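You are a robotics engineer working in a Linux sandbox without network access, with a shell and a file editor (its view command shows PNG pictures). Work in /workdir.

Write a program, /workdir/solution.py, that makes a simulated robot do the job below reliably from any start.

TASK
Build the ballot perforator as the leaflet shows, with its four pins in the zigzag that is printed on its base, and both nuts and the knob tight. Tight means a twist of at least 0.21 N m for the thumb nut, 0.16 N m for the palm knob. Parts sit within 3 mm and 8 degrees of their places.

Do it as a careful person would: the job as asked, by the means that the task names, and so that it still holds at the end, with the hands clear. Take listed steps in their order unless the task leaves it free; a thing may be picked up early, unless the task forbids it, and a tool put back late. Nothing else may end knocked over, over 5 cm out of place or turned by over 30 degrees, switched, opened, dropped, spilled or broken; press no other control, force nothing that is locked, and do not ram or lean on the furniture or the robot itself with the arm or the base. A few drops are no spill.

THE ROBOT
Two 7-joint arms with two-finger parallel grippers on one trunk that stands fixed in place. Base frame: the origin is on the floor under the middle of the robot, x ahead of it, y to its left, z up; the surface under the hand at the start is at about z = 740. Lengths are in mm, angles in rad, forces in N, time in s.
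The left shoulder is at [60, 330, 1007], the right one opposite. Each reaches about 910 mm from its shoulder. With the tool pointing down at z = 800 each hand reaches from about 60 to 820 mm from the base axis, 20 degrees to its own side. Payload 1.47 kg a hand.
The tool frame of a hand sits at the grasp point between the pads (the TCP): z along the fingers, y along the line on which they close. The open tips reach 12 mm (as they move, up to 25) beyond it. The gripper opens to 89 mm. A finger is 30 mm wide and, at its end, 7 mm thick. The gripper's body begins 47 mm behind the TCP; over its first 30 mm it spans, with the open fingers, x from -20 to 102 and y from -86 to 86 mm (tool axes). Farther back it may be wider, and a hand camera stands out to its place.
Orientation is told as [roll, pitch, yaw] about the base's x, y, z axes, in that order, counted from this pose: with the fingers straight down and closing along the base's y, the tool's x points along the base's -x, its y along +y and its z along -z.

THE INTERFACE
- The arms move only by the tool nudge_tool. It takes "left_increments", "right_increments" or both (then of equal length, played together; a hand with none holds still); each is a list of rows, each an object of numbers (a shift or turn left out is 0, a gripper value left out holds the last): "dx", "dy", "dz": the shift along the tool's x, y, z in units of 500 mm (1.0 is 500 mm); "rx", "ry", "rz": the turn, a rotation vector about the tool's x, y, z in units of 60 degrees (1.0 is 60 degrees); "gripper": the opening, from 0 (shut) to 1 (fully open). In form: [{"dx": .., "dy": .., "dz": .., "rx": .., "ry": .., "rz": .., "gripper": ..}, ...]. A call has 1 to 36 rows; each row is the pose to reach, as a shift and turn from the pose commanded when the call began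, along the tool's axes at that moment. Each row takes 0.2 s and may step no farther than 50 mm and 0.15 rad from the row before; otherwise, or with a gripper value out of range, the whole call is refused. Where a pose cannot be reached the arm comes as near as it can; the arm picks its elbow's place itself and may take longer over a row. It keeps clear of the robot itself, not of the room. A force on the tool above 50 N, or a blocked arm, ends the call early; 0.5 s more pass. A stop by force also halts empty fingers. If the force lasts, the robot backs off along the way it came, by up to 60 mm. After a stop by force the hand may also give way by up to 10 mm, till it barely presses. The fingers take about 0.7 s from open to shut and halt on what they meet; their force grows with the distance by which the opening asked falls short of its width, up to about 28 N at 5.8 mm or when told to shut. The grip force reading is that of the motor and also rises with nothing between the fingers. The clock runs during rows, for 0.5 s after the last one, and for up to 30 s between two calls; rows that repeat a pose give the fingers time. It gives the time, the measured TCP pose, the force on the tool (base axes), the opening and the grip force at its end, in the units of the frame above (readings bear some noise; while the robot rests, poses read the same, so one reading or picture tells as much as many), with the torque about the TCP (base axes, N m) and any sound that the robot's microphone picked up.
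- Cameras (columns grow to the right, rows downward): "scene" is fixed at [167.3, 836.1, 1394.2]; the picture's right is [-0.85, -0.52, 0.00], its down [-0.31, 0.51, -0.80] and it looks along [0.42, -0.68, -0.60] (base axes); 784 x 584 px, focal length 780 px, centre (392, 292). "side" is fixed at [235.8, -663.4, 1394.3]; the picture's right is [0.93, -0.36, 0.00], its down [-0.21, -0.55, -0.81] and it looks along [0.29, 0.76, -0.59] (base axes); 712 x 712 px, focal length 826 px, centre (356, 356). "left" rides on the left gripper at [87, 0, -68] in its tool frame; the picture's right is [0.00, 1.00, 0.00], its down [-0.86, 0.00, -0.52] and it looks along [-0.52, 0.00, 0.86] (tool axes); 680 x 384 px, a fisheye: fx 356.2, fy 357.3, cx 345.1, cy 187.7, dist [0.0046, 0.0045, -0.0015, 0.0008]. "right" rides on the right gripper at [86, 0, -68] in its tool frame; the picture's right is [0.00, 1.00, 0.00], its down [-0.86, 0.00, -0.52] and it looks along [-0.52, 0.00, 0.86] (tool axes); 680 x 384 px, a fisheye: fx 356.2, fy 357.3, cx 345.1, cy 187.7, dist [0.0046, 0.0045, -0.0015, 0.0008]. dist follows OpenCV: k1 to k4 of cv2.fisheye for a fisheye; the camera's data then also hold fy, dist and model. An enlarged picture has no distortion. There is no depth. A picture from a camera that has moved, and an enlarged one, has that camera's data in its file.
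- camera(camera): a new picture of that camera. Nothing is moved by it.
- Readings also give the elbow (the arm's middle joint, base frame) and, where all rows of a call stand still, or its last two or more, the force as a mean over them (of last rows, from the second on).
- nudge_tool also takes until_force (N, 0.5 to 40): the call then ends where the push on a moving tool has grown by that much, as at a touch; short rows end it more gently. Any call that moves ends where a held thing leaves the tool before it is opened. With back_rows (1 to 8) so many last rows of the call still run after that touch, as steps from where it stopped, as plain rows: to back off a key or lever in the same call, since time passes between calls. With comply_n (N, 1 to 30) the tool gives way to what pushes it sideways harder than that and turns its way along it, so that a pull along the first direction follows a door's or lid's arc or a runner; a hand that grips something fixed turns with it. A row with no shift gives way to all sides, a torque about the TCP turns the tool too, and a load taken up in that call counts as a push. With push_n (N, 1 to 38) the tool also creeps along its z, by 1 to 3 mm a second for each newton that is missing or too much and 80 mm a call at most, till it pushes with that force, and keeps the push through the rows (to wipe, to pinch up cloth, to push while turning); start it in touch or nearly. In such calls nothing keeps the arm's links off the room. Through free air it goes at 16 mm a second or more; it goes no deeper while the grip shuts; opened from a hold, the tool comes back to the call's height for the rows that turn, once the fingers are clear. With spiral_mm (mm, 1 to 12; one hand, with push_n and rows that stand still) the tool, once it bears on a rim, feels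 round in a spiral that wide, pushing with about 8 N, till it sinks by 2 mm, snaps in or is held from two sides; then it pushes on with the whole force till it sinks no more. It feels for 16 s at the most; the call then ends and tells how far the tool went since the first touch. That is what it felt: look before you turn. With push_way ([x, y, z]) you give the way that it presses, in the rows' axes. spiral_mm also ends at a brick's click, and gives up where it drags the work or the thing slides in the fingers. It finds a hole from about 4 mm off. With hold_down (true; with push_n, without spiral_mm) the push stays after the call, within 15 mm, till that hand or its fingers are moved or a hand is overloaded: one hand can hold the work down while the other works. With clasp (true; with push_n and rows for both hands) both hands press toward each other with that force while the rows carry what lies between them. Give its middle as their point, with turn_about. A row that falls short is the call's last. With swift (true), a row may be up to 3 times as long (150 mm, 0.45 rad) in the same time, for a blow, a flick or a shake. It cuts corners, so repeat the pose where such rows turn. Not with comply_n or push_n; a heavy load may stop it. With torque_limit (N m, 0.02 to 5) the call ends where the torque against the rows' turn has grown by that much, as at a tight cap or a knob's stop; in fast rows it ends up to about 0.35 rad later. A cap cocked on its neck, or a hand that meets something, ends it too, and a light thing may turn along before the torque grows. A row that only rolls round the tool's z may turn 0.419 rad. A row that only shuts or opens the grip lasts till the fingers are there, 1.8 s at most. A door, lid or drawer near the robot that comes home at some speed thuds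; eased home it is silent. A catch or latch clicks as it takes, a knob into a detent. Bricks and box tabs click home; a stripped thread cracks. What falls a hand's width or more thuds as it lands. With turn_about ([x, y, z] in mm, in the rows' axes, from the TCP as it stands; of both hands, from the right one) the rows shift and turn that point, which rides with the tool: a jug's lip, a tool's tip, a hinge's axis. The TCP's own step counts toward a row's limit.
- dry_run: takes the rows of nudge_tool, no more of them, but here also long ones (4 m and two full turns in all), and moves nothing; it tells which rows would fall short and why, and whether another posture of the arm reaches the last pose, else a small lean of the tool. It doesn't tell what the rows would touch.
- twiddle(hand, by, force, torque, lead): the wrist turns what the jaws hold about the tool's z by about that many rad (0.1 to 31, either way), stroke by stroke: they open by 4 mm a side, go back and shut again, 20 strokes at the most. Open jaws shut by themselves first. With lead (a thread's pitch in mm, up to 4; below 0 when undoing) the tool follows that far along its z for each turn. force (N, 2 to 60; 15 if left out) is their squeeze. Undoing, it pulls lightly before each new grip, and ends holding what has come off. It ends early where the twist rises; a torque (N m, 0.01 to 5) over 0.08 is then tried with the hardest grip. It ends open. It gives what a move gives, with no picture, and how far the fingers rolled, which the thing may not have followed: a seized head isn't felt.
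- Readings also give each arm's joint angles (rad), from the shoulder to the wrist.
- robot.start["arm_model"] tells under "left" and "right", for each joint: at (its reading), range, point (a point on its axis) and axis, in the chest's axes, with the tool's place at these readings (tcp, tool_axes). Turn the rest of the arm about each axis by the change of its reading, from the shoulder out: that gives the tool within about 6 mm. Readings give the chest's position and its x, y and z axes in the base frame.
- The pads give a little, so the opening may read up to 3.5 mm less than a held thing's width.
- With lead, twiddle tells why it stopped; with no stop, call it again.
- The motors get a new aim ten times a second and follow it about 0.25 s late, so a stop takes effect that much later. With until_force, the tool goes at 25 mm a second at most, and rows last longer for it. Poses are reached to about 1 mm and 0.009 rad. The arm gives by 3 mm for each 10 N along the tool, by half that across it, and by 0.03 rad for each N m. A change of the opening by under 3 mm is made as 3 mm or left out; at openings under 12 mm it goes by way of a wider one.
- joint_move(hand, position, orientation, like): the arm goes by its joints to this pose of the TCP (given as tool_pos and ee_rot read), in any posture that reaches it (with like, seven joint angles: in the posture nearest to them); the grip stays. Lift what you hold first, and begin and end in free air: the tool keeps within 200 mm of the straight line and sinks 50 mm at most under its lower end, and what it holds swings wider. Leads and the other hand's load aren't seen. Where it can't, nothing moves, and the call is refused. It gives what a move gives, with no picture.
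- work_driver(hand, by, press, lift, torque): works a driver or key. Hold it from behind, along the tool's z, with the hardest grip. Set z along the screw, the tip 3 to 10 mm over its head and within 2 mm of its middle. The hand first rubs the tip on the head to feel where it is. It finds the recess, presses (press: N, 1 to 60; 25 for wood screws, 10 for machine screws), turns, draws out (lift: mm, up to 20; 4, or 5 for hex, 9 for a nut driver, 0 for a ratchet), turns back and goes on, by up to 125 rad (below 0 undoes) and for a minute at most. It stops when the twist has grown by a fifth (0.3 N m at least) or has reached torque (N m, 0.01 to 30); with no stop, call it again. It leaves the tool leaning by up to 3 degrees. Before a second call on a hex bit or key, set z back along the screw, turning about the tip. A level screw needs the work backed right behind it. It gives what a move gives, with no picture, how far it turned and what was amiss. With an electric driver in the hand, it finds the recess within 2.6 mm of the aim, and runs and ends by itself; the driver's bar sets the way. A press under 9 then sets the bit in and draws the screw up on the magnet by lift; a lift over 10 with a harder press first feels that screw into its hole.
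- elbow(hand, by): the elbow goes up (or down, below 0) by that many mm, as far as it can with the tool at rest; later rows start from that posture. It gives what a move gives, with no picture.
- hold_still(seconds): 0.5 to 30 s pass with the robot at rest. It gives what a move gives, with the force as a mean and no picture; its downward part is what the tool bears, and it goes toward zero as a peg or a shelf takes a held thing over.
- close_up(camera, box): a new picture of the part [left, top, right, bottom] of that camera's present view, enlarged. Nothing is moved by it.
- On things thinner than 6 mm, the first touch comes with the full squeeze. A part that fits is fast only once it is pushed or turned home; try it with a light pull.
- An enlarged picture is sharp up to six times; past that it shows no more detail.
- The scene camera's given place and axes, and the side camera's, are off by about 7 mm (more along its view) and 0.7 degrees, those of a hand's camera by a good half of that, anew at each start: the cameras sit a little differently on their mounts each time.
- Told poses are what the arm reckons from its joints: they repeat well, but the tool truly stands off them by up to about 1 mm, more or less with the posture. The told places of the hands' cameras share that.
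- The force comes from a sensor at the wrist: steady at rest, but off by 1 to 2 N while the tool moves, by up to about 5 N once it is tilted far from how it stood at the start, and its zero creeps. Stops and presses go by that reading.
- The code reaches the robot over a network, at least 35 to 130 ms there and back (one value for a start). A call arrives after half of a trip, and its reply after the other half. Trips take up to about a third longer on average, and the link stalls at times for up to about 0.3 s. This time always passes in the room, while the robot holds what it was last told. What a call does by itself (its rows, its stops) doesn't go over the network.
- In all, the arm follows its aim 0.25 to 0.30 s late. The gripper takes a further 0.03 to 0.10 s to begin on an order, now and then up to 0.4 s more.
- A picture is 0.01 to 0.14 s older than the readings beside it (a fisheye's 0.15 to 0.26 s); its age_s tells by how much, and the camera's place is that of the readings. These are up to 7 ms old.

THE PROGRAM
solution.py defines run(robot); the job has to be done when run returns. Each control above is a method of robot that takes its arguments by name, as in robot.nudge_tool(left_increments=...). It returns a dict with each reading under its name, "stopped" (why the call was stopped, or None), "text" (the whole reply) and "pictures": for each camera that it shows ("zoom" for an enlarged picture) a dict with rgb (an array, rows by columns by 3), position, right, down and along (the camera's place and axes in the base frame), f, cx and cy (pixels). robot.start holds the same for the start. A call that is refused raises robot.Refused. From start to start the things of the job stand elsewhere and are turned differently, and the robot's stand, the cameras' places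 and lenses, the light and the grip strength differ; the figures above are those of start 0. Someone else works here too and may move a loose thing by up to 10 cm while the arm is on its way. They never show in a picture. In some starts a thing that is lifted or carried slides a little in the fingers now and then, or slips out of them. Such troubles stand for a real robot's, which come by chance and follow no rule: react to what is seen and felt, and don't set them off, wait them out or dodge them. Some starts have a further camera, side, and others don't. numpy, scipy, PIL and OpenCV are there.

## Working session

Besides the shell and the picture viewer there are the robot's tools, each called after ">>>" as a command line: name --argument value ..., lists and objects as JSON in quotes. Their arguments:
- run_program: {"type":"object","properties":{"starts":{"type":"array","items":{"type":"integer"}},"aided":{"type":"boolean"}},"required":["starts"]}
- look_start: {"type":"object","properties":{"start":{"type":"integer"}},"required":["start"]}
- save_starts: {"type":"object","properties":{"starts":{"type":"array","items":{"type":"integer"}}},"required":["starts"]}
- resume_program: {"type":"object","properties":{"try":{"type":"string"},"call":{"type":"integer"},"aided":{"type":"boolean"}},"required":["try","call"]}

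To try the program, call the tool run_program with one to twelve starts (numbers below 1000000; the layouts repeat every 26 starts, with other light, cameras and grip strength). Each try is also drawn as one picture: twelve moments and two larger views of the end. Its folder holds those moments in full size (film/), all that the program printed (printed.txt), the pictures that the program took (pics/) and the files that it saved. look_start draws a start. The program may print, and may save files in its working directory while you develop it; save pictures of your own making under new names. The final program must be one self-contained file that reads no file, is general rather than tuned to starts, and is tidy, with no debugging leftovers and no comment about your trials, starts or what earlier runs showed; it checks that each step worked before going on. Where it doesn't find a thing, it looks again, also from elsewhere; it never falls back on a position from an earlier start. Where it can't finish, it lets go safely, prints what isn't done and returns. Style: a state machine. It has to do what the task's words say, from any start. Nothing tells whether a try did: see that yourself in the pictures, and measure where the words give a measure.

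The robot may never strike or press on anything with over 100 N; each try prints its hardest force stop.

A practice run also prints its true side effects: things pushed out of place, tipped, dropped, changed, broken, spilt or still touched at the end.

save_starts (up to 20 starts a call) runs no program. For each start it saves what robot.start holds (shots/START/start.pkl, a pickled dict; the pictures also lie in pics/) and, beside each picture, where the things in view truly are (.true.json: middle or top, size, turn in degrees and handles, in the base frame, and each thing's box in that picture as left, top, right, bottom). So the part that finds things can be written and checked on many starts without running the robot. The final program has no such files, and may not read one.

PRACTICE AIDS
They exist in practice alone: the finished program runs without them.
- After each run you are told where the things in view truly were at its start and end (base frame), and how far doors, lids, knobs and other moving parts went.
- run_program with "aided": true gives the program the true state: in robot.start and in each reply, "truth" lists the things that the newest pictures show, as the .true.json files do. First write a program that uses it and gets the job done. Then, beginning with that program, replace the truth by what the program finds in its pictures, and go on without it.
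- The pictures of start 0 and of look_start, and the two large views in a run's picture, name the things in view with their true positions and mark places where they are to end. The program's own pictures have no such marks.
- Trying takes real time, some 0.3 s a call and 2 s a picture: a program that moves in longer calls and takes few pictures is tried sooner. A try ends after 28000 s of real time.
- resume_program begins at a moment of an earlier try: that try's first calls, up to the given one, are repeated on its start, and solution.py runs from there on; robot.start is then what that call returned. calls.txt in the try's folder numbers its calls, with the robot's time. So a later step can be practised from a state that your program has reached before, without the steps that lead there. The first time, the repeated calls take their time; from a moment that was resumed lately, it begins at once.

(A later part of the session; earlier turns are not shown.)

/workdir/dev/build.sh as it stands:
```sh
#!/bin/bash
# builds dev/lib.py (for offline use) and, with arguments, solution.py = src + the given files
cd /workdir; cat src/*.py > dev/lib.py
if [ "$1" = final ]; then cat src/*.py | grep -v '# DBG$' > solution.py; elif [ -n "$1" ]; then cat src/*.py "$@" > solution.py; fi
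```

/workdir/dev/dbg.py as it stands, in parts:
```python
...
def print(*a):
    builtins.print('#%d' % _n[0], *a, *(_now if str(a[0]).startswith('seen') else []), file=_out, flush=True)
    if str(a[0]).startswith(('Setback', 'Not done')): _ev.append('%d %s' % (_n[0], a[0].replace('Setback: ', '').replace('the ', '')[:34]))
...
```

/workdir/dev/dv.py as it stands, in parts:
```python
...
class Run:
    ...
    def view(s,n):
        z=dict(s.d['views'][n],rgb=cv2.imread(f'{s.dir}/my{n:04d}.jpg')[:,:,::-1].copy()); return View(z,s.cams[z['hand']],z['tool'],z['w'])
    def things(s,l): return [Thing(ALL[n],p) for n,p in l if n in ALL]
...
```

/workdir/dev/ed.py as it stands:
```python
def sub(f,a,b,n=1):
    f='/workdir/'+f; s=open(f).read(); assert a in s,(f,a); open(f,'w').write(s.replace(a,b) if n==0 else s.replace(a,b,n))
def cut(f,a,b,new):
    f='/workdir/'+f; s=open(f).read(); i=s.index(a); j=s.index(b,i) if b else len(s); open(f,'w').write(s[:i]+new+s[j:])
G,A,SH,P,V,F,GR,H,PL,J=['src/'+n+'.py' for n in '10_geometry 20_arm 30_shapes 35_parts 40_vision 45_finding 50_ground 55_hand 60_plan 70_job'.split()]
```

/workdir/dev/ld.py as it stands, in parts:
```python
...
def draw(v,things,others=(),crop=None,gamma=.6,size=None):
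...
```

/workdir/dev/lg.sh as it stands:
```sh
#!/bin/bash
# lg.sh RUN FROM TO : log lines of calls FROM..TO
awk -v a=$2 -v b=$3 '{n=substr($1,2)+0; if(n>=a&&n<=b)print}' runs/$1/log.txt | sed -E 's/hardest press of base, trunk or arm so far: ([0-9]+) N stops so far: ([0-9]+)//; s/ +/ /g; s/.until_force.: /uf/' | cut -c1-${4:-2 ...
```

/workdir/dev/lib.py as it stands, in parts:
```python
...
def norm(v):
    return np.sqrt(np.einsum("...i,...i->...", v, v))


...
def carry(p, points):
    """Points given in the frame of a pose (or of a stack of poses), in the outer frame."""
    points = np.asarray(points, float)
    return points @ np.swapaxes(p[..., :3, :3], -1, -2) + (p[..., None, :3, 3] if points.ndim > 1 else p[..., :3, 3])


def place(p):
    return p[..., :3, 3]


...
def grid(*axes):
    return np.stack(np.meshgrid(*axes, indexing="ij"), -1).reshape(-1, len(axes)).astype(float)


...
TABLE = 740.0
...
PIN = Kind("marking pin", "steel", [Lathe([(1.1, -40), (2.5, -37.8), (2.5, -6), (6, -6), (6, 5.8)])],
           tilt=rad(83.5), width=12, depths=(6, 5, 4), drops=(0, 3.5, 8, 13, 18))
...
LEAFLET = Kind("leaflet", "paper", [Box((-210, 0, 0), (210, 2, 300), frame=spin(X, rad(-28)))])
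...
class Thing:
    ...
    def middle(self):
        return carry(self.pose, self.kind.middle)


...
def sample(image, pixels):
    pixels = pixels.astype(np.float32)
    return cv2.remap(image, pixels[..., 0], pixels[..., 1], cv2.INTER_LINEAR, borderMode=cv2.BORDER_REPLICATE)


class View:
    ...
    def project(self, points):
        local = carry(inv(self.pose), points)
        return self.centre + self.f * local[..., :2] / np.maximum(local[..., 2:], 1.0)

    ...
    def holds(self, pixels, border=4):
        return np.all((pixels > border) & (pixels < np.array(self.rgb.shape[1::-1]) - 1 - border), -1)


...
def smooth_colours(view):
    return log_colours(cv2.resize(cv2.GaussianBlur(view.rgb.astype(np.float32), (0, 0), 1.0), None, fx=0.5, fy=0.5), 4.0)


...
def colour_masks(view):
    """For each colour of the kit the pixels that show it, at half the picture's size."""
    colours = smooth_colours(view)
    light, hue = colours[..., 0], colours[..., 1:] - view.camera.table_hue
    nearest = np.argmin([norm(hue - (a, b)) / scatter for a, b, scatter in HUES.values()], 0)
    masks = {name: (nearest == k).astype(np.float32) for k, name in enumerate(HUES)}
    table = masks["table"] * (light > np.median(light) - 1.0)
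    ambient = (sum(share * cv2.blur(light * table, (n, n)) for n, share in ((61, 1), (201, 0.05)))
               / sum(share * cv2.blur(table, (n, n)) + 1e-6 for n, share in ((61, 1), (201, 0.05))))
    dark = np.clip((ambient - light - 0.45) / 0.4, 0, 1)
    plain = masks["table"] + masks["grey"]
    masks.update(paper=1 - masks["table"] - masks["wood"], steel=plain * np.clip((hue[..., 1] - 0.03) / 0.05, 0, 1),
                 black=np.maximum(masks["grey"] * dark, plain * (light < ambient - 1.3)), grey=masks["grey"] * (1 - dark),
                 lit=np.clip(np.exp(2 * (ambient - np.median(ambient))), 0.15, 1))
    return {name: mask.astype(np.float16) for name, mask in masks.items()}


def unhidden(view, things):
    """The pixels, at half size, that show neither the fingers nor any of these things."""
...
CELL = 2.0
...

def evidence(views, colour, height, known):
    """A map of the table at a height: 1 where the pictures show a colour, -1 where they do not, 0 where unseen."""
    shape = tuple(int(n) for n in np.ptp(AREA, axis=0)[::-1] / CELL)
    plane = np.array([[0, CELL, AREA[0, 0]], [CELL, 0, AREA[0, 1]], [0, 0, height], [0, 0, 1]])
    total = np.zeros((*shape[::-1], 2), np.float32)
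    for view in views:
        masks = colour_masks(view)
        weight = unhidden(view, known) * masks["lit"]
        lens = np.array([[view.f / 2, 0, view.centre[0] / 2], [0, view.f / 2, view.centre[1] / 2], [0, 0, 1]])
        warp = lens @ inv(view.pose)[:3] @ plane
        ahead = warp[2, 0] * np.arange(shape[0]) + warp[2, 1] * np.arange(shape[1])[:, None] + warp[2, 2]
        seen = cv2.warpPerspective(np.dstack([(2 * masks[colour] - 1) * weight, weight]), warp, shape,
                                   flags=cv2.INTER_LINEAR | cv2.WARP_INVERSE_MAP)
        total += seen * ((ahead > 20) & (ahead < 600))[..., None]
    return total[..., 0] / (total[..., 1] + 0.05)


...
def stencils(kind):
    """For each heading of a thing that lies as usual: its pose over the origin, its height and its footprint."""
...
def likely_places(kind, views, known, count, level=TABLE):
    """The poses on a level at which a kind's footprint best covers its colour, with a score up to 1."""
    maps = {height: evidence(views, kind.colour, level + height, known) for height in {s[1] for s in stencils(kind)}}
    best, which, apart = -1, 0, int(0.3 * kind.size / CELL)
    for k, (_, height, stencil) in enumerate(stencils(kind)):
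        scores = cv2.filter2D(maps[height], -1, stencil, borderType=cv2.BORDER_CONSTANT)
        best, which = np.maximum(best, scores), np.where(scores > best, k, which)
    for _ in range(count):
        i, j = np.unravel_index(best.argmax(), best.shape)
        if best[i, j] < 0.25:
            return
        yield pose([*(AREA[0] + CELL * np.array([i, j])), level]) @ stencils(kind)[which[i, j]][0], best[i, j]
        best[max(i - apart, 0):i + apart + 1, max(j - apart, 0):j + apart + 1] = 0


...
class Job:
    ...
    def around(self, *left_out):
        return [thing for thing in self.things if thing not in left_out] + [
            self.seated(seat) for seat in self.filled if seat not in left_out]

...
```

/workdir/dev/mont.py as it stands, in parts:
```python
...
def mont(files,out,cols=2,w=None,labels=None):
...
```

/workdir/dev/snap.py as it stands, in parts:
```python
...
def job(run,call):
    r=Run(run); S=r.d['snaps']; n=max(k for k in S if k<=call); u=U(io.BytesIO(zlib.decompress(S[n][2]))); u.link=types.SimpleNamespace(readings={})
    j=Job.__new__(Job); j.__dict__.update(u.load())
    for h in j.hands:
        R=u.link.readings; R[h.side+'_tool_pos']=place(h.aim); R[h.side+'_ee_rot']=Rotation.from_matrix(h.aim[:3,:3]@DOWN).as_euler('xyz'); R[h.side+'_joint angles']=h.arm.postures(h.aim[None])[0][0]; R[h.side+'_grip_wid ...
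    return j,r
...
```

```bash
cd /workdir && cat src/35_parts.py src/40_vision.py
```

```text
# ---------------------------------------------------------------------------------------------- the kit

@dataclass(eq=False)
class Kind:
    """A sort of thing: its shape, its colour and how it is handled."""
    name: str
    colour: str
    solids: list
    marks: list = field(default_factory=list)
    tilt: float = 0.0  # of its z axis, as it usually lies on the table
    width: float = 0.0  # between the pads
    waist: float = 0.0  # the height at which it is gripped
    depths: tuple = ()  # how far below its waist the fingers may reach, the best first
    drops: tuple = (0,)  # how far above its seat it may be let go, since its hole or post guides it from there

    def __post_init__(self):
        self.hull = np.concatenate([solid.hull for solid in self.solids])
        self.skin = np.concatenate([solid.skin(8.0) for solid in self.solids])
        self.middle = (self.hull.min(0) + self.hull.max(0)) / 2
        self.size = norm(np.ptp(self.hull, axis=0))
        self.round = isinstance(self.solids[0], Lathe)

    def lying(self, where):
        """A pose turned like a given one, with the middle over the origin and the lowest point at its height."""
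        rotation = where[:3, :3]
        return pose([*-(rotation @ self.middle)[:2], -np.min(self.hull @ rotation[2])], rotation)

    def entry(self, where, start, way, grow):
        start, way = carry(inv(where), start), way @ where[:3, :3]
        return np.min([solid.entry(start, way, grow) for solid in self.solids], 0)


TABLE = 740.0
POST_X, POST_TOP, BASE_TOP = 62.0, 105.0, 20.0
PIN_HOLES = grid((-33, -11, 11, 33), (-14, 14))
LABEL_DOTS = grid((-3.85, 15.0, 33.85, 52.7), (-41.85, -32.15))
POST_BORES = [(x, 0, 4.5) for x in (-POST_X, POST_X)]
PIN_TIP = np.array([0, 0, -40.0])


def drilled_plate(name, colour, thickness):
    holes = POST_BORES + [(x, y, 2.8) for x, y in PIN_HOLES]
    return Kind(name, colour, [Box((-75, -26, 0), (75, 26, thickness))], [Marks(thickness, holes)],
                width=52, waist=thickness / 2, depths=tuple(thickness / 2 - np.array([1.2, 2.2, 3.2, 4.2])))


BASE = Kind("base", "green",
            [Box((-94.8, -49.7, 0), (94.8, 49.7, BASE_TOP), fillet=4)]
            + [Lathe([(4, BASE_TOP), (4, POST_TOP - 2.7), (3, POST_TOP - 0.3)], (x, 0)) for x in (-POST_X, POST_X)],
            [Marks(BASE_TOP, [(x, y, 3.7) for x, y in LABEL_DOTS], ((-65.1, 65.1), (-47.65, -26.35)))])
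DIE = drilled_plate("die plate", "grey", 8)
GUIDE = drilled_plate("guide plate", "blue", 10)
CARRIER = drilled_plate("pin plate", "yellow", 8)
PRESS = Kind("press plate", "black", [Box((-75, -26, 0), (75, 26, 9.5)), Lathe([(3, 9.5), (3, 19), (2.2, 21)])],
             [Marks(9.5, POST_BORES)], width=52, waist=GUIDE.waist, depths=GUIDE.depths)
SLEEVE = Kind("buffer sleeve", "red", [Lathe([(8.9, 0), (9.94, 1.5), (9.94, 18.5), (8.9, 20)])],
              [Marks(20, [(0, 0, 4.5)]), Marks(0, [(0, 0, 4.5)], facing=-1)],
              width=20, waist=11, depths=(7, 4, 1), drops=(0, 12, 24))
PIN = Kind("marking pin", "steel", [Lathe([(1.1, -40), (2.5, -37.8), (2.5, -6), (6, -6), (6, 5.8)])],
           tilt=rad(83.5), width=12, depths=(6, 5, 4), drops=(0, 3.5, 8, 13, 18))
NUT = Kind("thumb nut", "yellow", [Lathe([(8, 0), (8, 4.6), (14.7, 4.6), (14.7, 12.8), (13.7, 14)])],
           [Marks(14, [(0, 0, 4.2)]), Marks(0, [(0, 0, 4.2)], facing=-1)], width=29.5, waist=8.7, depths=(6.5, 4.5, 3.5))
KNOB = Kind("palm knob", "black", [Lathe([(9, 0), (9, 14), (18.85, 17.3), (18.85, 26.7), (14, 29.8), (3, 32)], smooth=True)],
            width=38, waist=22, depths=(12, 9, 6))
REST = Kind("plate rest", "wood",
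            [Box((56, -75, 0), (68, 75, 12)), Box((-56, -75, 0), (-68, 75, 12)), Box((-56, -12, 0), (56, 12, 4))])
BLOCK = Kind("pin block", "wood", [Box((-90, -22, 0), (90, 22, 30))],
             [Marks(30, [(x, 0, 3.2) for x in (-66, -22, 22, 66)])])
LEAFLET = Kind("leaflet", "paper", [Box((-210, 0, 0), (210, 2, 300), frame=spin(X, rad(-28)))])
PLATES = (DIE, GUIDE, CARRIER, PRESS)
TIGHT = {NUT: 0.21, KNOB: 0.16}  # N m


def tip_reach(opening):
    """How far the finger tips stand beyond the TCP: they advance on their links as they close."""
    return np.sqrt(54.7 ** 2 - (opening / 2 - 9.35) ** 2) - 30.04


@functools.cache
def gripper(opening):
    """The hand at an opening, in the tool frame; its first four solids are the fingers."""
    tip, y, sides = tip_reach(opening), opening / 2, (1, -1)
    solids = [Box((-15.5, s * y, tip - 40), (15.5, s * (y + 6.5), tip)) for s in sides]
    solids += [Box((-8, s * (y + 6), tip - 42), (8, s * (y + 13), tip - 8)) for s in sides]
    for s in sides:
        link = pose((0, s * (y + 10), tip - 46), turn(X, s * rad(45)))
        solids += [Box((-15, s * min(y + 2, 30), -50), (15, s * (y + 16), tip - 39)),
                   Box((-9, -7, -22), (9, 7, 0), frame=link),
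                   Box((-6, s * (y + 22), -90), (6, s * min(y + 52, 87), tip - 57))]
    solids += [Box((-25, -51, -90), (25, 51, -47)), Box((-36, -51, -160), (36, 51, -90)),
               Box((-56, -17, -121), (-30, 17, -80)), Box((-45, -55, -235), (45, 55, -160)),
               Box((-13, -13, -28), (13, 13, -2), frame=pose((86, 0, -68), turn(Y, rad(-31)))),
               Box((-70, -6, -28), (0, 6, -16), frame=pose((86, 0, -68), turn(Y, rad(-33))))]
    return Kind("gripper", "black", solids)


@dataclass(eq=False)
class Thing:
    kind: Kind
    pose: np.ndarray

    @property
    def middle(self):
        return carry(self.pose, self.kind.middle)


# ---------------------------------------------------------------------------------------------- pictures

@dataclass
class Camera:
    """A hand's camera: where it is said to sit, where it was measured to sit, and how it sees the table's colour."""
    told: np.ndarray
    mount: np.ndarray
    table_hue: np.ndarray = None


def log_colours(rgb, floor):
    """Lightness, redness and blueness on a log scale, so that shade changes the first one only."""
    red, green, blue = np.moveaxis(np.log(rgb.astype(np.float32) + floor), -1, 0)
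    return np.dstack([(red + green + blue) / 3, red - green, blue - green])


def sample(image, pixels):
    pixels = pixels.astype(np.float32)
    return cv2.remap(image, pixels[..., 0], pixels[..., 1], cv2.INTER_LINEAR, borderMode=cv2.BORDER_REPLICATE)


class View:
    """One enlarged picture of a hand's camera."""

    def __init__(self, picture, camera, tool, opening):
        self.rgb, self.f = picture["rgb"], picture["f"]
        self.centre = np.array([picture["cx"], picture["cy"]]) - 0.5
        self.camera, self.tool = camera, tool
        self.fingers = Thing(Kind("fingers", "black", gripper(round(opening)).solids[:11]), tool)

    @property
    @functools.lru_cache(maxsize=5)
    def colours(self):
        return log_colours(self.rgb, 14.0)

    @property
    def pose(self):
        return self.tool @ self.camera.mount

    def project(self, points):
        local = carry(inv(self.pose), points)
        return self.centre + self.f * local[..., :2] / np.maximum(local[..., 2:], 1.0)

    def rays(self, pixels):
        return np.concatenate([(pixels - self.centre) / self.f, np.ones_like(pixels[..., :1])], -1) @ self.pose[:3, :3].T

    def holds(self, pixels, border=4):
        return np.all((pixels > border) & (pixels < np.array(self.rgb.shape[1::-1]) - 1 - border), -1)


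def visible_edges(thing, eye, others, step):
    """Samples of the edges of a thing that can be seen from a point: places, directions and weights."""
    kind, local = thing.kind, carry(inv(thing.pose), eye)
    rows = np.concatenate([item.edges(local, step) for item in kind.solids + kind.marks])
    points = carry(thing.pose, rows[:, :3])
    way, far = unit(points - eye), norm(points - eye)
    free = kind.entry(thing.pose, eye, way, -0.15) > far
    for other in others:
        offset = other.middle - eye
        if other is not thing and np.any(norm(np.cross(way, offset)) < other.kind.size / 2 + 2):
            free &= other.kind.entry(other.pose, eye, way, 0.7) > far - 2.5
    return points[free], rows[free, 3:6] @ thing.pose[:3, :3].T, rows[free, 6]


def motion(points, normals, frame):
    """How far samples move across their edges for a small shift and turn in a frame's axes."""
    normals = normals @ frame[:3, :3]
    return np.c_[normals, np.cross(carry(inv(frame), points), normals)]


class Probe:
    """The edges that a picture shows within some mm to either side of a thing's expected edges."""

    def __init__(self, thing, view, others, reach):
        eye = place(view.pose)
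        points, ways, weights = visible_edges(thing, eye, [*others, view.fingers], thing.kind.size / 60)
        pixels = view.project(points)
        inside = view.holds(pixels)
        points, ways, pixels, self.weights = points[inside], ways[inside], pixels[inside], weights[inside]
        self.view, self.points, self.normals = view, points, unit(np.cross(ways, points - eye))
        self.pixel = carry(inv(view.pose), thing.middle)[2].clip(30) / view.f
        self.step = max(0.7 * self.pixel, reach / 40)
        count = int(reach / self.step) + 7
        self.offsets = np.arange(-count, count + 1) * self.step
        self.strength = self.found = np.zeros((0, len(self.offsets)))
        if len(points):
            self.scan(pixels, unit(view.project(points + 0.1 * ways) - pixels))

    def scan(self, pixels, along):
        across = along[:, ::-1] * (1, -1)
        across = across * np.sum((self.view.project(self.points + self.normals) - pixels) * across, 1)[:, None]
        coarse = self.step / self.pixel
        image = cv2.GaussianBlur(self.view.colours, (0, 0), 0.5 * coarse) if coarse > 1.2 else self.view.colours
        spots = pixels[:, None] + self.offsets[:, None] * across[:, None]
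        profile = np.mean([sample(image, spots + k * along[:, None]) for k in (-3, -1.5, 0, 1.5, 3)], 0)
        sharp, soft = (ndimage.gaussian_filter1d(profile, width, 1, order=1) for width in (1.2, 4.0))
        slope = norm((sharp - soft) * (1, 1.5, 1.5)) * (np.sum(sharp * (sharp - soft), -1) > 0)
        before, after = np.roll(slope, 1, 1), np.roll(slope, -1, 1)
        peak = (slope > before) & (slope >= after) & self.view.holds(spots, 2)
        peak[:, :3] = peak[:, -3:] = False
        above_noise = np.maximum(slope - 0.003, 0)
        self.strength = peak * above_noise / (above_noise + 0.012)
        self.found = self.offsets + peak * self.step * (after - before) / (4 * slope - 2 * before - 2 * after + 1e-9)

    def nearest(self, expected, tolerance):
        """For each sample the most likely edge near its expected offset, and how much it counts."""
        tolerance = max(tolerance, 0.8 * self.pixel)
        merit = self.strength * np.exp(-0.5 * ((self.found - np.reshape(expected, (-1, 1))) / tolerance) ** 2)
        rows, best = np.arange(len(merit)), merit.argmax(1)
        return self.found[rows, best], merit[rows, best] * self.weights

    def merits(self, shifts, tolerance):
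        """The support for each of many sets of offsets."""
        span = np.arange(-int(2.5 * tolerance / self.step) - 1, int(2.5 * tolerance / self.step) + 2)
        bell = -0.5 * (span * self.step / max(tolerance, self.step)) ** 2
        table = np.exp(ndimage.grey_dilation(np.log(self.strength + 1e-3), structure=bell[None]))
        table[:, [0, -1]] = 0
        columns = np.clip(np.rint((shifts - self.offsets[0]) / self.step), 0, table.shape[1] - 1).astype(int)
        return table[np.arange(len(table)), columns] @ self.weights


EDGE_NOISE = 0.5  # mm; more than one sample's scatter, since neighbours err together
SIZE_NOISE = 0.015  # by what share gloss and blur make a small round part look larger or smaller


def settle(probes, motions, start, spread, pull, tolerances):
    """Robust least squares: the change that brings the samples onto edges, drawn lightly toward `pull`."""
    change = start
    for tolerance in tolerances:
        normal, right = np.diag(spread ** -2.0), pull / spread ** 2
        for probe, rates in zip(probes, motions):
            found, weight = probe.nearest(rates @ change, tolerance)
            normal = normal + rates.T * weight @ rates / EDGE_NOISE ** 2
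            right = right + rates.T * weight @ found / EDGE_NOISE ** 2
        change = np.linalg.solve(normal, right)
    return change


def search(probes, motions, spread, reach):
    """A narrowing random search for the change with the most support."""
    random = np.random.default_rng(0)
    changes = random.normal(size=(700, len(spread))) * spread * random.uniform(0, 1.2, (700, 1))
    for tolerance in reach * np.geomspace(0.16, 0.04, 6):
        merit = sum(probe.merits(changes @ rates.T, tolerance) for probe, rates in zip(probes, motions))
        merit = merit * (1 - 0.004 * np.sum((changes / spread) ** 2, 1))
        best = changes[np.argsort(-merit)[:30]]
        a, b, c = best[random.integers(30, size=(3, 400))]
        changes = np.vstack([best, a + (b - c) * random.uniform(0, 0.8, (400, len(spread)))])
    return best[0]


def support(probes):
    """The share of the expected edges that the pictures show, from 0 to 1."""
    return (sum(probe.nearest(0.0, 0.35)[1].sum() for probe in probes)
            / (sum(probe.weights.sum() for probe in probes) + 5))


def fit(thing, views, others, reach, spread, axes=np.eye(3)):
    """The pose near a thing's own that best explains the pictures, and its support.

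    spread says how far it may be off (three shifts, three turns in degrees, along the given axes).
    """
    spread = np.r_[spread[:3], rad(spread[3:]), SIZE_NOISE * thing.kind.round] + 1e-5
    trial, total = Thing(thing.kind, thing.pose), np.zeros(7)
    others = [other for other in others if other is not thing]
    for share in (1.0, 0.4, 0.15, 0.0):
        near = max(share * reach, 1.0)
        probes = [Probe(trial, view, others, near) for view in views]
        frame = pose(trial.middle, axes)
        motions = [np.c_[motion(probe.points, probe.normals, frame), np.sum(probe.normals * (probe.points - trial.middle), 1)]
                   for probe in probes]
        change = search(probes, motions, share * spread, near) if near > 1 else np.zeros(7)
        change = settle(probes, motions, change, spread, -total, [max(0.3, 0.06 * near)] * 2 + [0.2] * 2)[:6]
        trial.pose, total[:6] = frame @ twist(change) @ inv(frame) @ trial.pose, total[:6] + change
    return trial.pose, support([Probe(trial, view, others, 1.0) for view in views])


ARM_ERROR = np.r_[[0.25] * 3, [0.001] * 3]  # how far a told pose of a hand may be from the true one


def calibrate(camera, thing, views, others):
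    """Finds where a camera truly sits, and where a thing on the table stands that it saw from several sides.

    Returns how far each useful view still misses the thing.
    """
    spread = np.r_[3.5, 3.5, 8.0, [0.008] * 3, 10, 10, 0.5, 1e-5, 1e-5, 0.1]
    marks = []
    for view in views:
        seen, quality = fit(thing, [view], others, 20, (7, 7, 5, 0.6, 0.6, 2))
        probe = Probe(Thing(thing.kind, seen), view, [other for other in others if other is not thing], 1.0)
        found, weight = probe.nearest(0.0, 0.3)
        if quality > 0.4:
            edge = probe.points + found[:, None] * probe.normals
            marks.append((view, carry(inv(seen), probe.points), carry(inv(view.pose), edge),
                          probe.normals @ view.pose[:3, :3], weight / EDGE_NOISE ** 2))
    misses = np.zeros(len(marks))
    for tolerance in (50, 50, 2, 1, 0.5, 0.5):
        moved = inv(camera.told) @ camera.mount
        total = np.r_[place(moved), rotvec(moved), 0, 0, thing.pose[2, 3] - TABLE, 0, 0, 0]
        normal, right = np.diag(spread ** -2.0), -total / spread ** 2
        for k, (view, model, edge, normals, weight) in enumerate(marks):
            points, normals = carry(thing.pose, model), normals @ view.pose[:3, :3].T
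            miss = np.sum((carry(view.pose, edge) - points) * normals, 1)
            rows = np.c_[-motion(points, normals, view.pose), motion(points, normals, thing.pose), miss]
            sums = rows.T * weight @ rows
            slack = np.diag((ARM_ERROR * (1 + (misses[k] / tolerance) ** 2)) ** -2.0)
            sums -= sums[:, :6] @ np.linalg.solve(sums[:6, :6] + slack, sums[:6])
            normal, right = normal + sums[:12, :12], right + sums[:12, 12]
            misses[k] = np.sqrt(np.average(miss ** 2, weights=weight))
        change = np.linalg.solve(normal, right)
        camera.mount, thing.pose = camera.mount @ twist(change[:6]), thing.pose @ twist(change[6:])
    return misses
```

```bash
cd /workdir && cat dev/dv.py; dev/lg.sh 027_start18 0 75 150 | grep -E "HUNT|MISSING|survey|study|hunt|choose"; cd dev; cat > t_18.py <<'E'
from snap import *
r=Run('027_start18')
print([(n,np.round(p[:3,3])) for n,p in r.d['first'] if n in('marking pin','leaflet')])
for k in sorted(r.d['snaps']):
    if r.d['snaps'][k][0] in('choose',):
        j,_=job('027_start18',k); print(k,[tuple(t.middle.round()) for t in j.things if t.kind is PIN],[tuple(place(t.pose).round()) for t in j.things if t.kind is LEAFLET])
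        if k>480: break
E
python t_18.py | sed 's/np.float64//g'
```

```text
"""offline helpers for runs made with dev/dbg.py;  CLI: dv.py run n1 n2 ... -> v/a.png with fit overlays"""
from ld import *
ALL={k.name:k for k in [*KINDS.values(),LEAFLET]}
class Run:
    def __init__(s,run):
        s.dir=sorted(glob.glob(f'/workdir/runs/{run}' if '_' in str(run) else f'/workdir/runs/*_start{run}'))[-1]; s.d=pickle.load(open(s.dir+'/dbg.pkl','rb')); s.cams={h:Camera(*c) for h,c in s.d['cams'].items()}; s.fits=s.d['fits']
    def view(s,n):
        z=dict(s.d['views'][n],rgb=cv2.imread(f'{s.dir}/my{n:04d}.jpg')[:,:,::-1].copy()); return View(z,s.cams[z['hand']],z['tool'],z['w'])
    def things(s,l): return [Thing(ALL[n],p) for n,p in l if n in ALL]
    def pic(s,n,crop=False):
        v=s.view(n); F=[f for f in s.fits if f['n']==n]
        if not F: return draw(v,[])
        best={}
        for f in sorted(F,key=lambda f:f['q']): best[f['kind']]=f
        T=[Thing(ALL[f['kind']],f['pose']) for f in best.values()]
        return draw(v,T,s.things(F[-1]['others']),crop=T[0] if crop else None)
if __name__=='__main__':
    r=Run(sys.argv[1]); N=[min(r.d["views"],key=lambda k:abs(k-int(a))) for a in sys.argv[2:]]; c=min(len(N),4 if len(N)>6 else 3)
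    mont([r.pic(n) for n in N],'/workdir/v/a.png',c,min(600,1500//c),[str(n) for n in N])
#0 survey
#36 study_base
#54 hunt
#54 choose
[('leaflet', array([833., 140., 741.])), ('marking pin', array([371., 204., 746.])), ('marking pin', array([785., 259., 747.])), ('marking pin', array([729., -92., 747.])), ('marking pin', array([832.,   8., 747.]))]
140 [((359.0), (216.0), (745.0)), ((781.0), (276.0), (745.0)), ((727.0), (-75.0), (745.0)), ((833.0), (-9.0), (745.0))] [((833.0), (140.0), (741.0))]
188 [((359.0), (216.0), (745.0)), ((781.0), (276.0), (745.0)), ((727.0), (-75.0), (745.0)), ((833.0), (-9.0), (745.0))] [((833.0), (140.0), (741.0))]
361 [((781.0), (276.0), (745.0)), ((727.0), (-75.0), (745.0)), ((833.0), (-9.0), (745.0)), ((356.0), (212.0), (745.0))] [((833.0), (140.0), (741.0))]
473 [] [((833.0), (140.0), (741.0))]
549 [((841.0), (-11.0), (775.0))] [((833.0), (140.0), (741.0))]
```

```bash
cd /workdir/dev; cat > t_18.py <<'E'
from snap import *
j,r=job('027_start18',524)
N=[n for n,v in r.d['views'].items() if v['by']=='sweep']
print(N[:15],[n for n in N if 473<n<524])
V=[r.view(n) for n in N if 473<n<524]
for w,s in likely_places(PIN,V,j.around(),14): print(Thing(PIN,w).middle.round(),'%.2f'%s)
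E=evidence(V,'steel',TABLE+8,j.around())
cv2.imwrite('../v/e.png',cv2.resize(((E+1)*127).clip(0,255).astype(np.uint8)[::-1,::-1],None,fx=2,fy=2,interpolation=cv2.INTER_NEAREST))
P=np.array([771,498,745.]); L=[]
for v in V:
    p=v.project(P)
    if v.holds(p,40):
        x,y=p.astype(int); L.append(cv2.resize(v.rgb[y-40:y+40,x-40:x+40],(320,320))); m=colour_masks(v)
        L.append(cv2.resize(np.dstack([m['steel'],m['lit'],unhidden(v,j.around())]).astype(np.float32)[y//2-20:y//2+20,x//2-20:x//2+20]*255,(320,320)).astype(np.uint8))
mont(L+[draw(v,[t for t in j.around() if t.kind is LEAFLET]) for v in (V[2],V[3],V[8],V[12])],'/workdir/v/a.png',4,350,['']*20)
E
python t_18.py
```

```text
[3, 5, 7, 9, 11, 14, 17, 19, 21, 25, 28, 30, 32, 34, 36] [479, 481, 483, 485, 487, 490, 493, 495, 497, 502, 505, 507, 509, 511, 513]
[886. -64. 745.] 0.46
[902. -64. 745.] 0.44
[832. -42. 745.] 0.42
[918. -64. 745.] 0.40
[830.  -2. 745.] 0.39
[832. -26. 745.] 0.38
[830.  14. 745.] 0.37
[866. -66. 745.] 0.35
[830.  30. 745.] 0.34
[824. 170. 745.] 0.34
[934. -62. 745.] 0.33
[826. 144. 745.] 0.32
[824. 186. 745.] 0.31
[826. 108. 745.] 0.31
```

View /workdir/v/a.png

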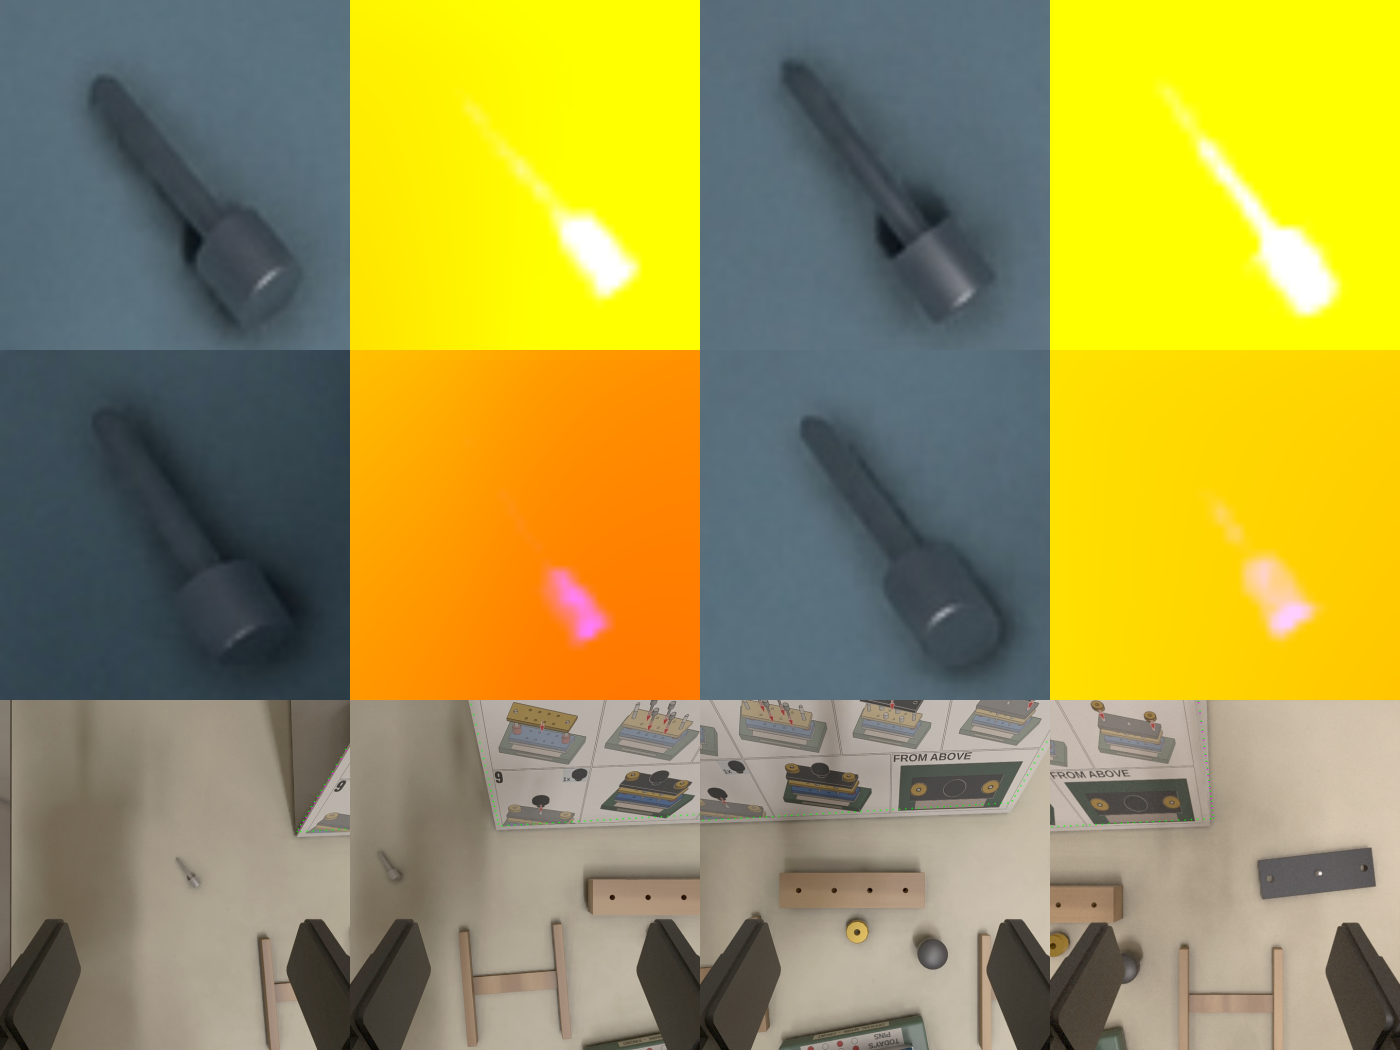

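View /workdir/v/e.png

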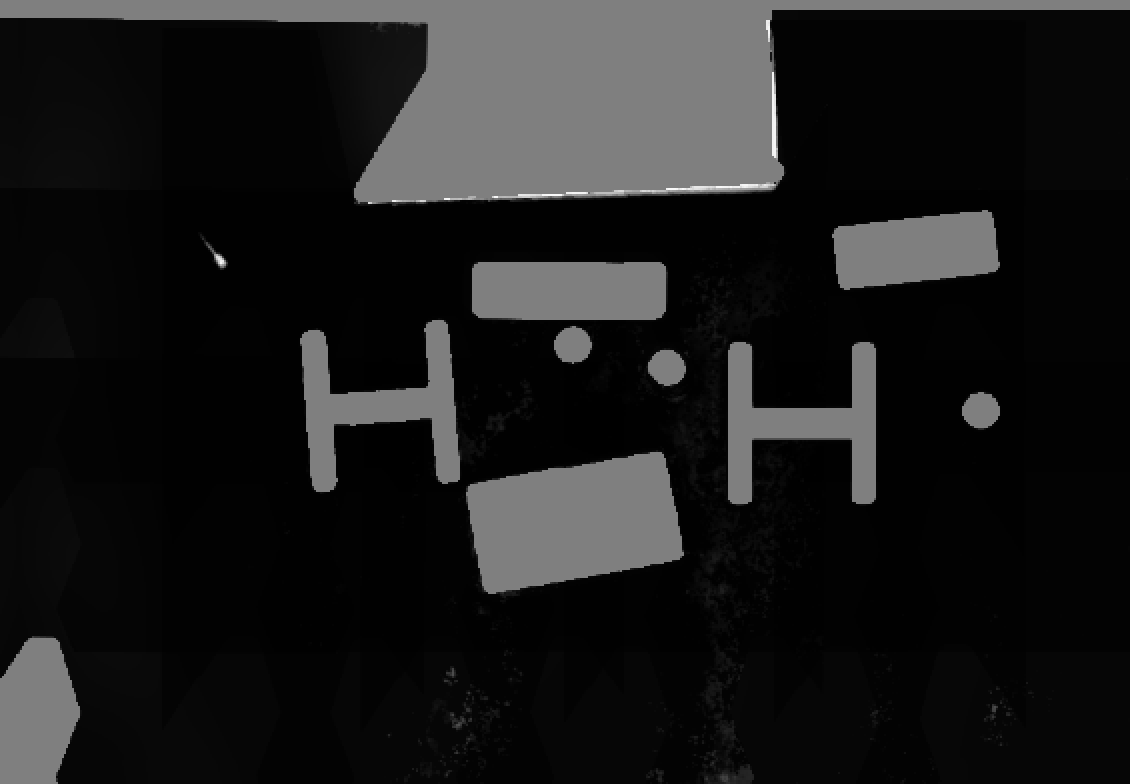

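```bash
cd /workdir/dev; cat > t_pin2.py <<'E'
from snap import *
import os
def runs(): return [os.path.basename(d) for p in ('021','022','026','027','028','029','03?') for d in sorted(glob.glob(f'/workdir/runs/{p}_*')) if os.path.exists(d+'/dbg.pkl')]
def data(name):
    r=Run(name); N=[n for n,v in r.d['views'].items() if v['by']=='sweep'][:15]; V=[r.view(n) for n in N]
    T={}
    for n,t in r.d['truth']:
        if n<=N[-1] and not any(norm(np.subtract(u,t['centre']))<5 for u in T.setdefault(t['name'],[])): T[t['name']].append(t['centre'])
    return r,V,T
if __name__=='__main__':
  for name in runs():
    r,V,T=data(name); first=r.things(r.d['first']); known=[t for t in first if t.kind is not PIN]
    P=np.array(T['marking pin']); tr=[0]*len(P); fa=[]
    for w,s in likely_places(PIN,V,known,14):
        d=norm(P-Thing(PIN,w).middle)
        if d.min()<30: tr[d.argmin()]=max(tr[d.argmin()],s)
        else: fa.append((s,*Thing(PIN,w).middle[:2]))
    D=[]
    for t in first:
        if t.kind is PIN and norm(P-t.middle).min()<8:
            for v in V:
                a=v.project(carry(t.pose,grid([0],[0],[-30,-20,-10,0]))); b=v.project(carry(t.pose,grid([0],[-14,14],[-30,-20,-10,0])))
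                if v.holds(b,10).all() and sample(unhidden(v,known),b[None]/2).min()>0:
                    c=smooth_colours(v); D.append(np.median(sample(c,a[None]/2)[0],0)-np.median(sample(c,b[None]/2)[0],0))
    L=next(t for t in first if t.kind is LEAFLET)
    print(name,np.sort(tr),'false',len(fa),np.array(fa[:1]).round(2),np.median(D,0),V[0].camera.table_hue,place(L.pose).round())
E
time python t_pin2.py
```

```text
021_start17 [0.57 0.64 0.66 0.68] false 6 [[  0.55 940.    16.  ]] [ 0.01 -0.04  0.14] [ 0.08 -0.22] [824. 211. 741.]
021_start20 [0.48 0.48 0.58 0.63] false 8 [[  0.53 858.   -94.  ]] [-0.25 -0.02  0.1 ] [ 0.17 -0.29] [815. 111. 741.]
021_start21 [0.61 0.62 0.62 0.64] false 6 [[  0.58 856.   -78.  ]] [-0.09 -0.03  0.13] [ 0.14 -0.27] [821. 140. 741.]
021_start22 [0.43 0.53 0.58 0.64] false 10 [[  0.52 862.   -86.  ]] [-0.12 -0.03  0.12] [ 0.12 -0.24] [831. 123. 741.]
022_start0 [0.48 0.52 0.58 0.65] false 7 [[  0.49 860.   -40.  ]] [-0.13 -0.02  0.12] [ 0.11 -0.24] [817. 171. 742.]
022_start1 [0.43 0.53 0.62 0.63] false 10 [[  0.52 862.   -64.  ]] [ 0.04 -0.03  0.14] [ 0.18 -0.29] [826. 149. 741.]
022_start10 [0.48 0.57 0.63 0.65] false 10 [[  0.59 262.   142.  ]] [ 0.04 -0.03  0.13] [ 0.12 -0.25] [861. 141. 741.]
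022_start2 [0.56 0.64 0.65 0.69] false 9 [[  0.6 262.  144. ]] [ 0.09 -0.04  0.15] [ 0.14 -0.29] [874. 148. 741.]
022_start3 [0.61 0.66 0.67 0.67] false 7 [[  0.53 886.     0.  ]] [-0.05 -0.04  0.14] [ 0.16 -0.25] [795. 201. 741.]
022_start7 [0.59 0.63 0.67 0.73] false 9 [[  0.62 844.   -66.  ]] [-0.05 -0.03  0.12] [ 0.11 -0.21] [811. 144. 741.]
026_start12 [0.48 0.5  0.6  0.63] false 10 [[  0.59 862.   -60.  ]] [ 0.07 -0.03  0.15] [ 0.11 -0.22] [821. 150. 741.]
026_start13 [0.56 0.58 0.58 0.65] false 7 [[  0.62 854.   -80.  ]] [-0.13 -0.03  0.11] [ 0.14 -0.24] [832. 138. 741.]
026_start14 [0.52 0.53 0.55 0.68] false 9 [[  0.51 854.   -68.  ]] [-0.23 -0.03  0.1 ] [ 0.14 -0.25] [826. 139. 741.]
026_start17 [0.56 0.65 0.67 0.68] false 9 [[  0.59 832.    32.  ]] [ 0.02 -0.04  0.15] [ 0.08 -0.22] [829. 213. 741.]
026_start4 [0.6  0.64 0.64 0.65] false 10 [[  0.52 880.    28.  ]] [ 0.04 -0.04  0.15] [ 0.17 -0.28] [828. 237. 741.]
026_start5 [0.55 0.57 0.59 0.6 ] false 10 [[  0.52 896.    32.  ]] [ 0.06 -0.04  0.15] [ 0.16 -0.27] [824. 232. 741.]
026_start8 [0.53 0.63 0.67 0.75] false 7 [[  0.68 862.   -34.  ]] [-0.03 -0.03  0.13] [ 0.15 -0.29] [822. 178. 741.]
026_start9 [0.57 0.63 0.63 0.63] false 6 [[  0.6 866.  -76. ]] [ 0.14 -0.05  0.16] [ 0.11 -0.27] [822. 142. 741.]
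027_start15 [0.44 0.48 0.52 0.6 ] false 9 [[  0.58 834.   -78.  ]] [-0.28 -0.02  0.09] [ 0.12 -0.2 ] [793. 127. 741.]
027_start16 [0.57 0.59 0.61 0.66] false 9 [[   0.55  844.   -114.  ]] [-0.1  -0.04  0.13] [ 0.11 -0.3 ] [806.  94. 741.]
027_start17 [0.56 0.65 0.66 0.67] false 6 [[  0.55 936.    16.  ]] [ 0.01 -0.04  0.14] [ 0.08 -0.22] [824. 211. 741.]
027_start18 [0.   0.53 0.62 0.65] false 11 [[  0.47 894.   -62.  ]] [-0.25 -0.02  0.1 ] [ 0.1  -0.19] [833. 140. 741.]
027_start19 [0.47 0.59 0.63 0.68] false 9 [[   0.61  830.   -114.  ]] [-0.06 -0.03  0.12] [ 0.12 -0.21] [794.  93. 741.]
027_start23 [0.6  0.62 0.66 0.67] false 9 [[  0.5 978.  -92. ]] [-0.01 -0.04  0.15] [ 0.13 -0.27] [815. 110. 741.]
027_start24 [0.52 0.54 0.57 0.7 ] false 9 [[  0.57 262.   -94.  ]] [-0.19 -0.03  0.13] [ 0.16 -0.24] [877. 227. 741.]
027_start25 [0.52 0.56 0.57 0.6 ] false 9 [[  0.55 868.   -86.  ]] [-0.11 -0.02  0.13] [ 0.1  -0.25] [826. 120. 741.]
real	0m40.651s
user	0m40.502s
sys	0m1.777s
```

```bash
cd /workdir/dev; cp -r ../src ../src_027; cat > e1.py <<'E'
from ed import *
sub(F,'''    ambient = (sum(share * cv2.blur(light * table, (n, n)) for n, share in ((61, 1), (201, 0.05)))
               / sum(share * cv2.blur(table, (n, n)) + 1e-6 for n, share in ((61, 1), (201, 0.05))))
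''','''    sums = sum(share * cv2.blur(np.dstack([light * table, hue[..., 1] * table, table]), (n, n)) for n, share in ((61, 1), (201, 0.05)))
    ambient, tint = np.moveaxis(sums[..., :2] / (sums[..., 2:] + 2e-6), -1, 0)  # of the table round about
''')
sub(F,'np.clip((hue[..., 1] - 0.03) / 0.05, 0, 1)','np.clip((hue[..., 1] - tint - 0.02) / 0.04, 0, 1)')
sub(F,'''def evidence(views, colour, height, known):
    """A map of the table at a height: 1 where the pictures show a colour, -1 where they do not, 0 where unseen."""''','''def evidence(views, colour, height, known, unseen):
    """A map of the table at a height: 1 where the pictures show a colour, -1 where they do not, else `unseen`."""''')
sub(F,'return total[..., 0] / (total[..., 1] + 0.05)','return (total[..., 0] + 0.05 * unseen) / (total[..., 1] + 0.05)')
sub(F,'''    maps = {height: evidence(views, kind.colour, level + height, known) for height in {s[1] for s in stencils(kind)}}
''','''    maps = {height: evidence(views, kind.colour, level + height, known, -kind.round) for height in {s[1] for s in stencils(kind)}}
''')
sub(F,'''    for k, (_, height, stencil) in enumerate(stencils(kind)):
        scores = cv2.filter2D(maps[height], -1, stencil, borderType=cv2.BORDER_CONSTANT)
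''','''    for k, (where, height, stencil) in enumerate(stencils(kind)):
        scores = cv2.filter2D(maps[height], -1, stencil, borderType=cv2.BORDER_REPLICATE)
        if kind is PIN:  # a long edge looks like a pin, but goes on beyond its ends
            beyond = np.rint(where[:2, 2] * kind.size / CELL).astype(int)
            scores -= 0.8 * np.max([np.roll(scores, way * beyond, (0, 1)) for way in (-1, 1)], 0).clip(0)
''')
E
python e1.py; ./build.sh; python t_pin2.py | cut -c1-90
```

```text
021_start17 [0.63 0.7  0.72 0.76] false 8 [[  0.61 938.    16.  ]] [ 0.01 -0.04  0.14] [ 0
021_start20 [0.57 0.6  0.68 0.74] false 7 [[  0.56 858.   -94.  ]] [-0.25 -0.02  0.1 ] [ 0
021_start21 [0.66 0.68 0.69 0.72] false 6 [[  0.62 852.   -78.  ]] [-0.09 -0.03  0.13] [ 0
021_start22 [0.48 0.56 0.66 0.68] false 8 [[  0.53 870.   -84.  ]] [-0.12 -0.03  0.12] [ 0
022_start0 [0.6  0.61 0.64 0.73] false 6 [[  0.49 982.   -28.  ]] [-0.13 -0.02  0.12] [ 0.
022_start1 [0.58 0.59 0.69 0.69] false 8 [[  0.54 984.   330.  ]] [ 0.04 -0.03  0.14] [ 0.
022_start10 [0.6  0.61 0.69 0.7 ] false 10 [[  0.59 262.   -90.  ]] [ 0.04 -0.03  0.13] [ 
022_start2 [0.65 0.71 0.72 0.75] false 10 [[  0.6 262.  144. ]] [ 0.09 -0.04  0.15] [ 0.14
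022_start3 [0.66 0.7  0.72 0.74] false 8 [[  0.57 886.     0.  ]] [-0.05 -0.04  0.14] [ 0.
022_start7 [0.62 0.71 0.71 0.8 ] false 8 [[  0.65 842.   -66.  ]] [-0.05 -0.03  0.12] [ 0.
026_start12 [0.6  0.63 0.68 0.72] false 8 [[  0.58 992.   342.  ]] [ 0.07 -0.03  0.15] [ 0
026_start13 [0.59 0.63 0.69 0.73] false 7 [[  0.63 856.   -80.  ]] [-0.13 -0.03  0.11] [ 0
026_start14 [0.61 0.62 0.7  0.7 ] false 7 [[   0.54 1000.    -54.  ]] [-0.23 -0.03  0.1 ] 
026_start17 [0.63 0.71 0.72 0.78] false 9 [[  0.69 832.    30.  ]] [ 0.02 -0.04  0.15] [ 0
026_start4 [0.68 0.7  0.71 0.71] false 10 [[  0.63 880.    28.  ]] [ 0.04 -0.04  0.15] [ 0
026_start5 [0.62 0.63 0.68 0.73] false 9 [[  0.69 894.    32.  ]] [ 0.06 -0.04  0.15] [ 0.
026_start8 [0.64 0.68 0.72 0.81] false 7 [[  0.62 860.   -34.  ]] [-0.03 -0.03  0.13] [ 0.
026_start9 [0.62 0.66 0.67 0.68] false 7 [[  0.55 856.   -76.  ]] [ 0.14 -0.05  0.16] [ 0.
027_start15 [0.5  0.65 0.65 0.67] false 9 [[  0.58 834.   -78.  ]] [-0.28 -0.02  0.09] [ 0
027_start16 [0.63 0.69 0.7  0.75] false 8 [[   0.58  842.   -114.  ]] [-0.1  -0.04  0.13] 
027_start17 [0.63 0.7  0.71 0.78] false 7 [[  0.6 936.   16. ]] [ 0.01 -0.04  0.14] [ 0.08
027_start18 [0.57 0.59 0.71 0.73] false 10 [[  0.53 832.   -46.  ]] [-0.25 -0.02  0.1 ] [ 
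027_start19 [0.62 0.63 0.68 0.72] false 9 [[   0.66  830.   -114.  ]] [-0.06 -0.03  0.12] 
027_start23 [0.6  0.71 0.73 0.77] false 9 [[  0.52 856.   -92.  ]] [-0.01 -0.04  0.15] [ 0
027_start24 [0.6  0.6  0.65 0.76] false 10 [[  0.72 952.    24.  ]] [-0.19 -0.03  0.13] [ 
027_start25 [0.57 0.62 0.64 0.65] false 9 [[  0.57 868.   -86.  ]] [-0.11 -0.02  0.13] [ 0
```

```bash
cd /workdir; dev/lg.sh 027_start24 660 891 150 | grep -vE "nudge|joint|hold_" | head -70; python dev/dv.py 027_start24 679 725 731 735 796 802
```

```text
#664 inspect
#665 fit palm knob q 0.82 [-0.1 0.09 0.07] [-0.04 -0.37 -0.01]
#665 set_down
#672 choose
#672 PART palm knob [470. 60. 756.] left cost 0.1 pitch/roll [0. 0.]
#672 approach
#679 MOVED palm knob [410.0, 14.0, 756.0] -120.0
#679 fit palm knob q 0.14 [ 7.16 3.78 -0. ] [-0. 0. 0.]
#679 Setback: the palm knob is not where it was.
#679 recover
#679 search
#710 MOVED circuit board [670.0, -664.0, 760.0] -90.0
#718 hunt
#731 HUNT palm knob 0.52 [ 247.92 -105.49 755.04] tilt 86
#731 choose
#731 PART palm knob [ 248. -105. 755.] left cost 3.9 pitch/roll [-24. 0.]
#731 approach
#736 fit palm knob q 0.58 [ 0.34 0.97 -0.01] [ 0. -0. -0.12]
#736 pick
#742 Setback: the grip has missed the palm knob.
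#742 recover
#742 search
#780 hunt
#790 HUNT palm knob 0.49 [248.97 147.55 753.86] tilt 96
#802 HUNT palm knob 0.73 [410.09 14.87 755.74] tilt 62
#802 choose
#802 PART palm knob [410. 15. 756.] left cost 6.7 pitch/roll [56. -0.]
#802 approach
#809 fit palm knob q 0.83 [-0.58 -0.44 0. ] [ 0. -0. -0.67]
#809 pick
#814 inspect
#815 fit palm knob q 0.76 [-0.34 0.1 0.08] [-0. -2. -0.]
#815 align
#820 fit press plate q 0.83 [-0.59 0.35 -1.15] [-0.02 -0.03 0.08]
#822 fit palm knob q 0.77 [-0.14 0.1 0.18] [ 0.02 0.01 -0. ]
#822 insert
#824 probed palm knob 11 [0. 0.] [0. 0. 0.]
#825 entered 7.3048784480669156
#825 screw
#826 twist 0.04 angle 4.7 height 7.0
#827 regrip
#830 fit palm knob q 0.80 [ 0.12 -0.07 -0.24] [ 0.11 -0.31 -0. ]
#830 seen 0.80 [0.06 0.48 6.77] late 828/0 nut 834/0 nut 835/0 knob 849/0
#832 screw
#833 twist 0.04 angle 4.2 height 4.4
#834 regrip
#837 fit palm knob q 0.79 [ 0.22 -0.04 1.85] [-0.18 -0.43 -0. ]
#837 seen 0.79 [0.15 0.45 6.25] late 828/0 nut 834/0 nut 835/0 knob 848/0
#839 screw
#840 twist 0.03 angle 4.2 height 5.6
#841 regrip
#844 fit palm knob q 0.80 [-0.17 -0.13 -0.44] [ 0.07 -0.63 -0. ]
#844 seen 0.80 [-0.07 0.46 5.17] late 828/0 nut 834/0 nut 835/0 knob 848/0
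#846 screw
#847 twist 0.01 angle 4.2 height 4.8
#848 regrip
#851 fit palm knob q 0.78 [-0.23 -0.53 0.03] [ 0.1 -0.54 -0. ]
#851 seen 0.78 [0.16 0.47 4.84] late 828/0 nut 834/0 nut 835/0 knob 847/0
#853 screw
#854 twist 0.03 angle 4.2 height 4.2
#855 regrip
#858 fit palm knob q 0.79 [-0.47 -0.56 -0.25] [-0.15 -0.59 -0. ]
#858 seen 0.79 [0.15 0.56 3.95] late 828/0 nut 834/0 nut 835/0 knob 846/0
#860 screw
#861 twist 0.02 angle 4.2 height 2.4
#862 regrip
#865 fit palm knob q 0.80 [0.06 0.14 0.96] [ 0.08 -0.56 -0. ]
#865 seen 0.80 [0.09 0.4 3.37] late 828/0 nut 834/0 nut 835/0 knob 846/0
#867 screw
#868 twist 0.04 angle 4.2 height 1.4
```

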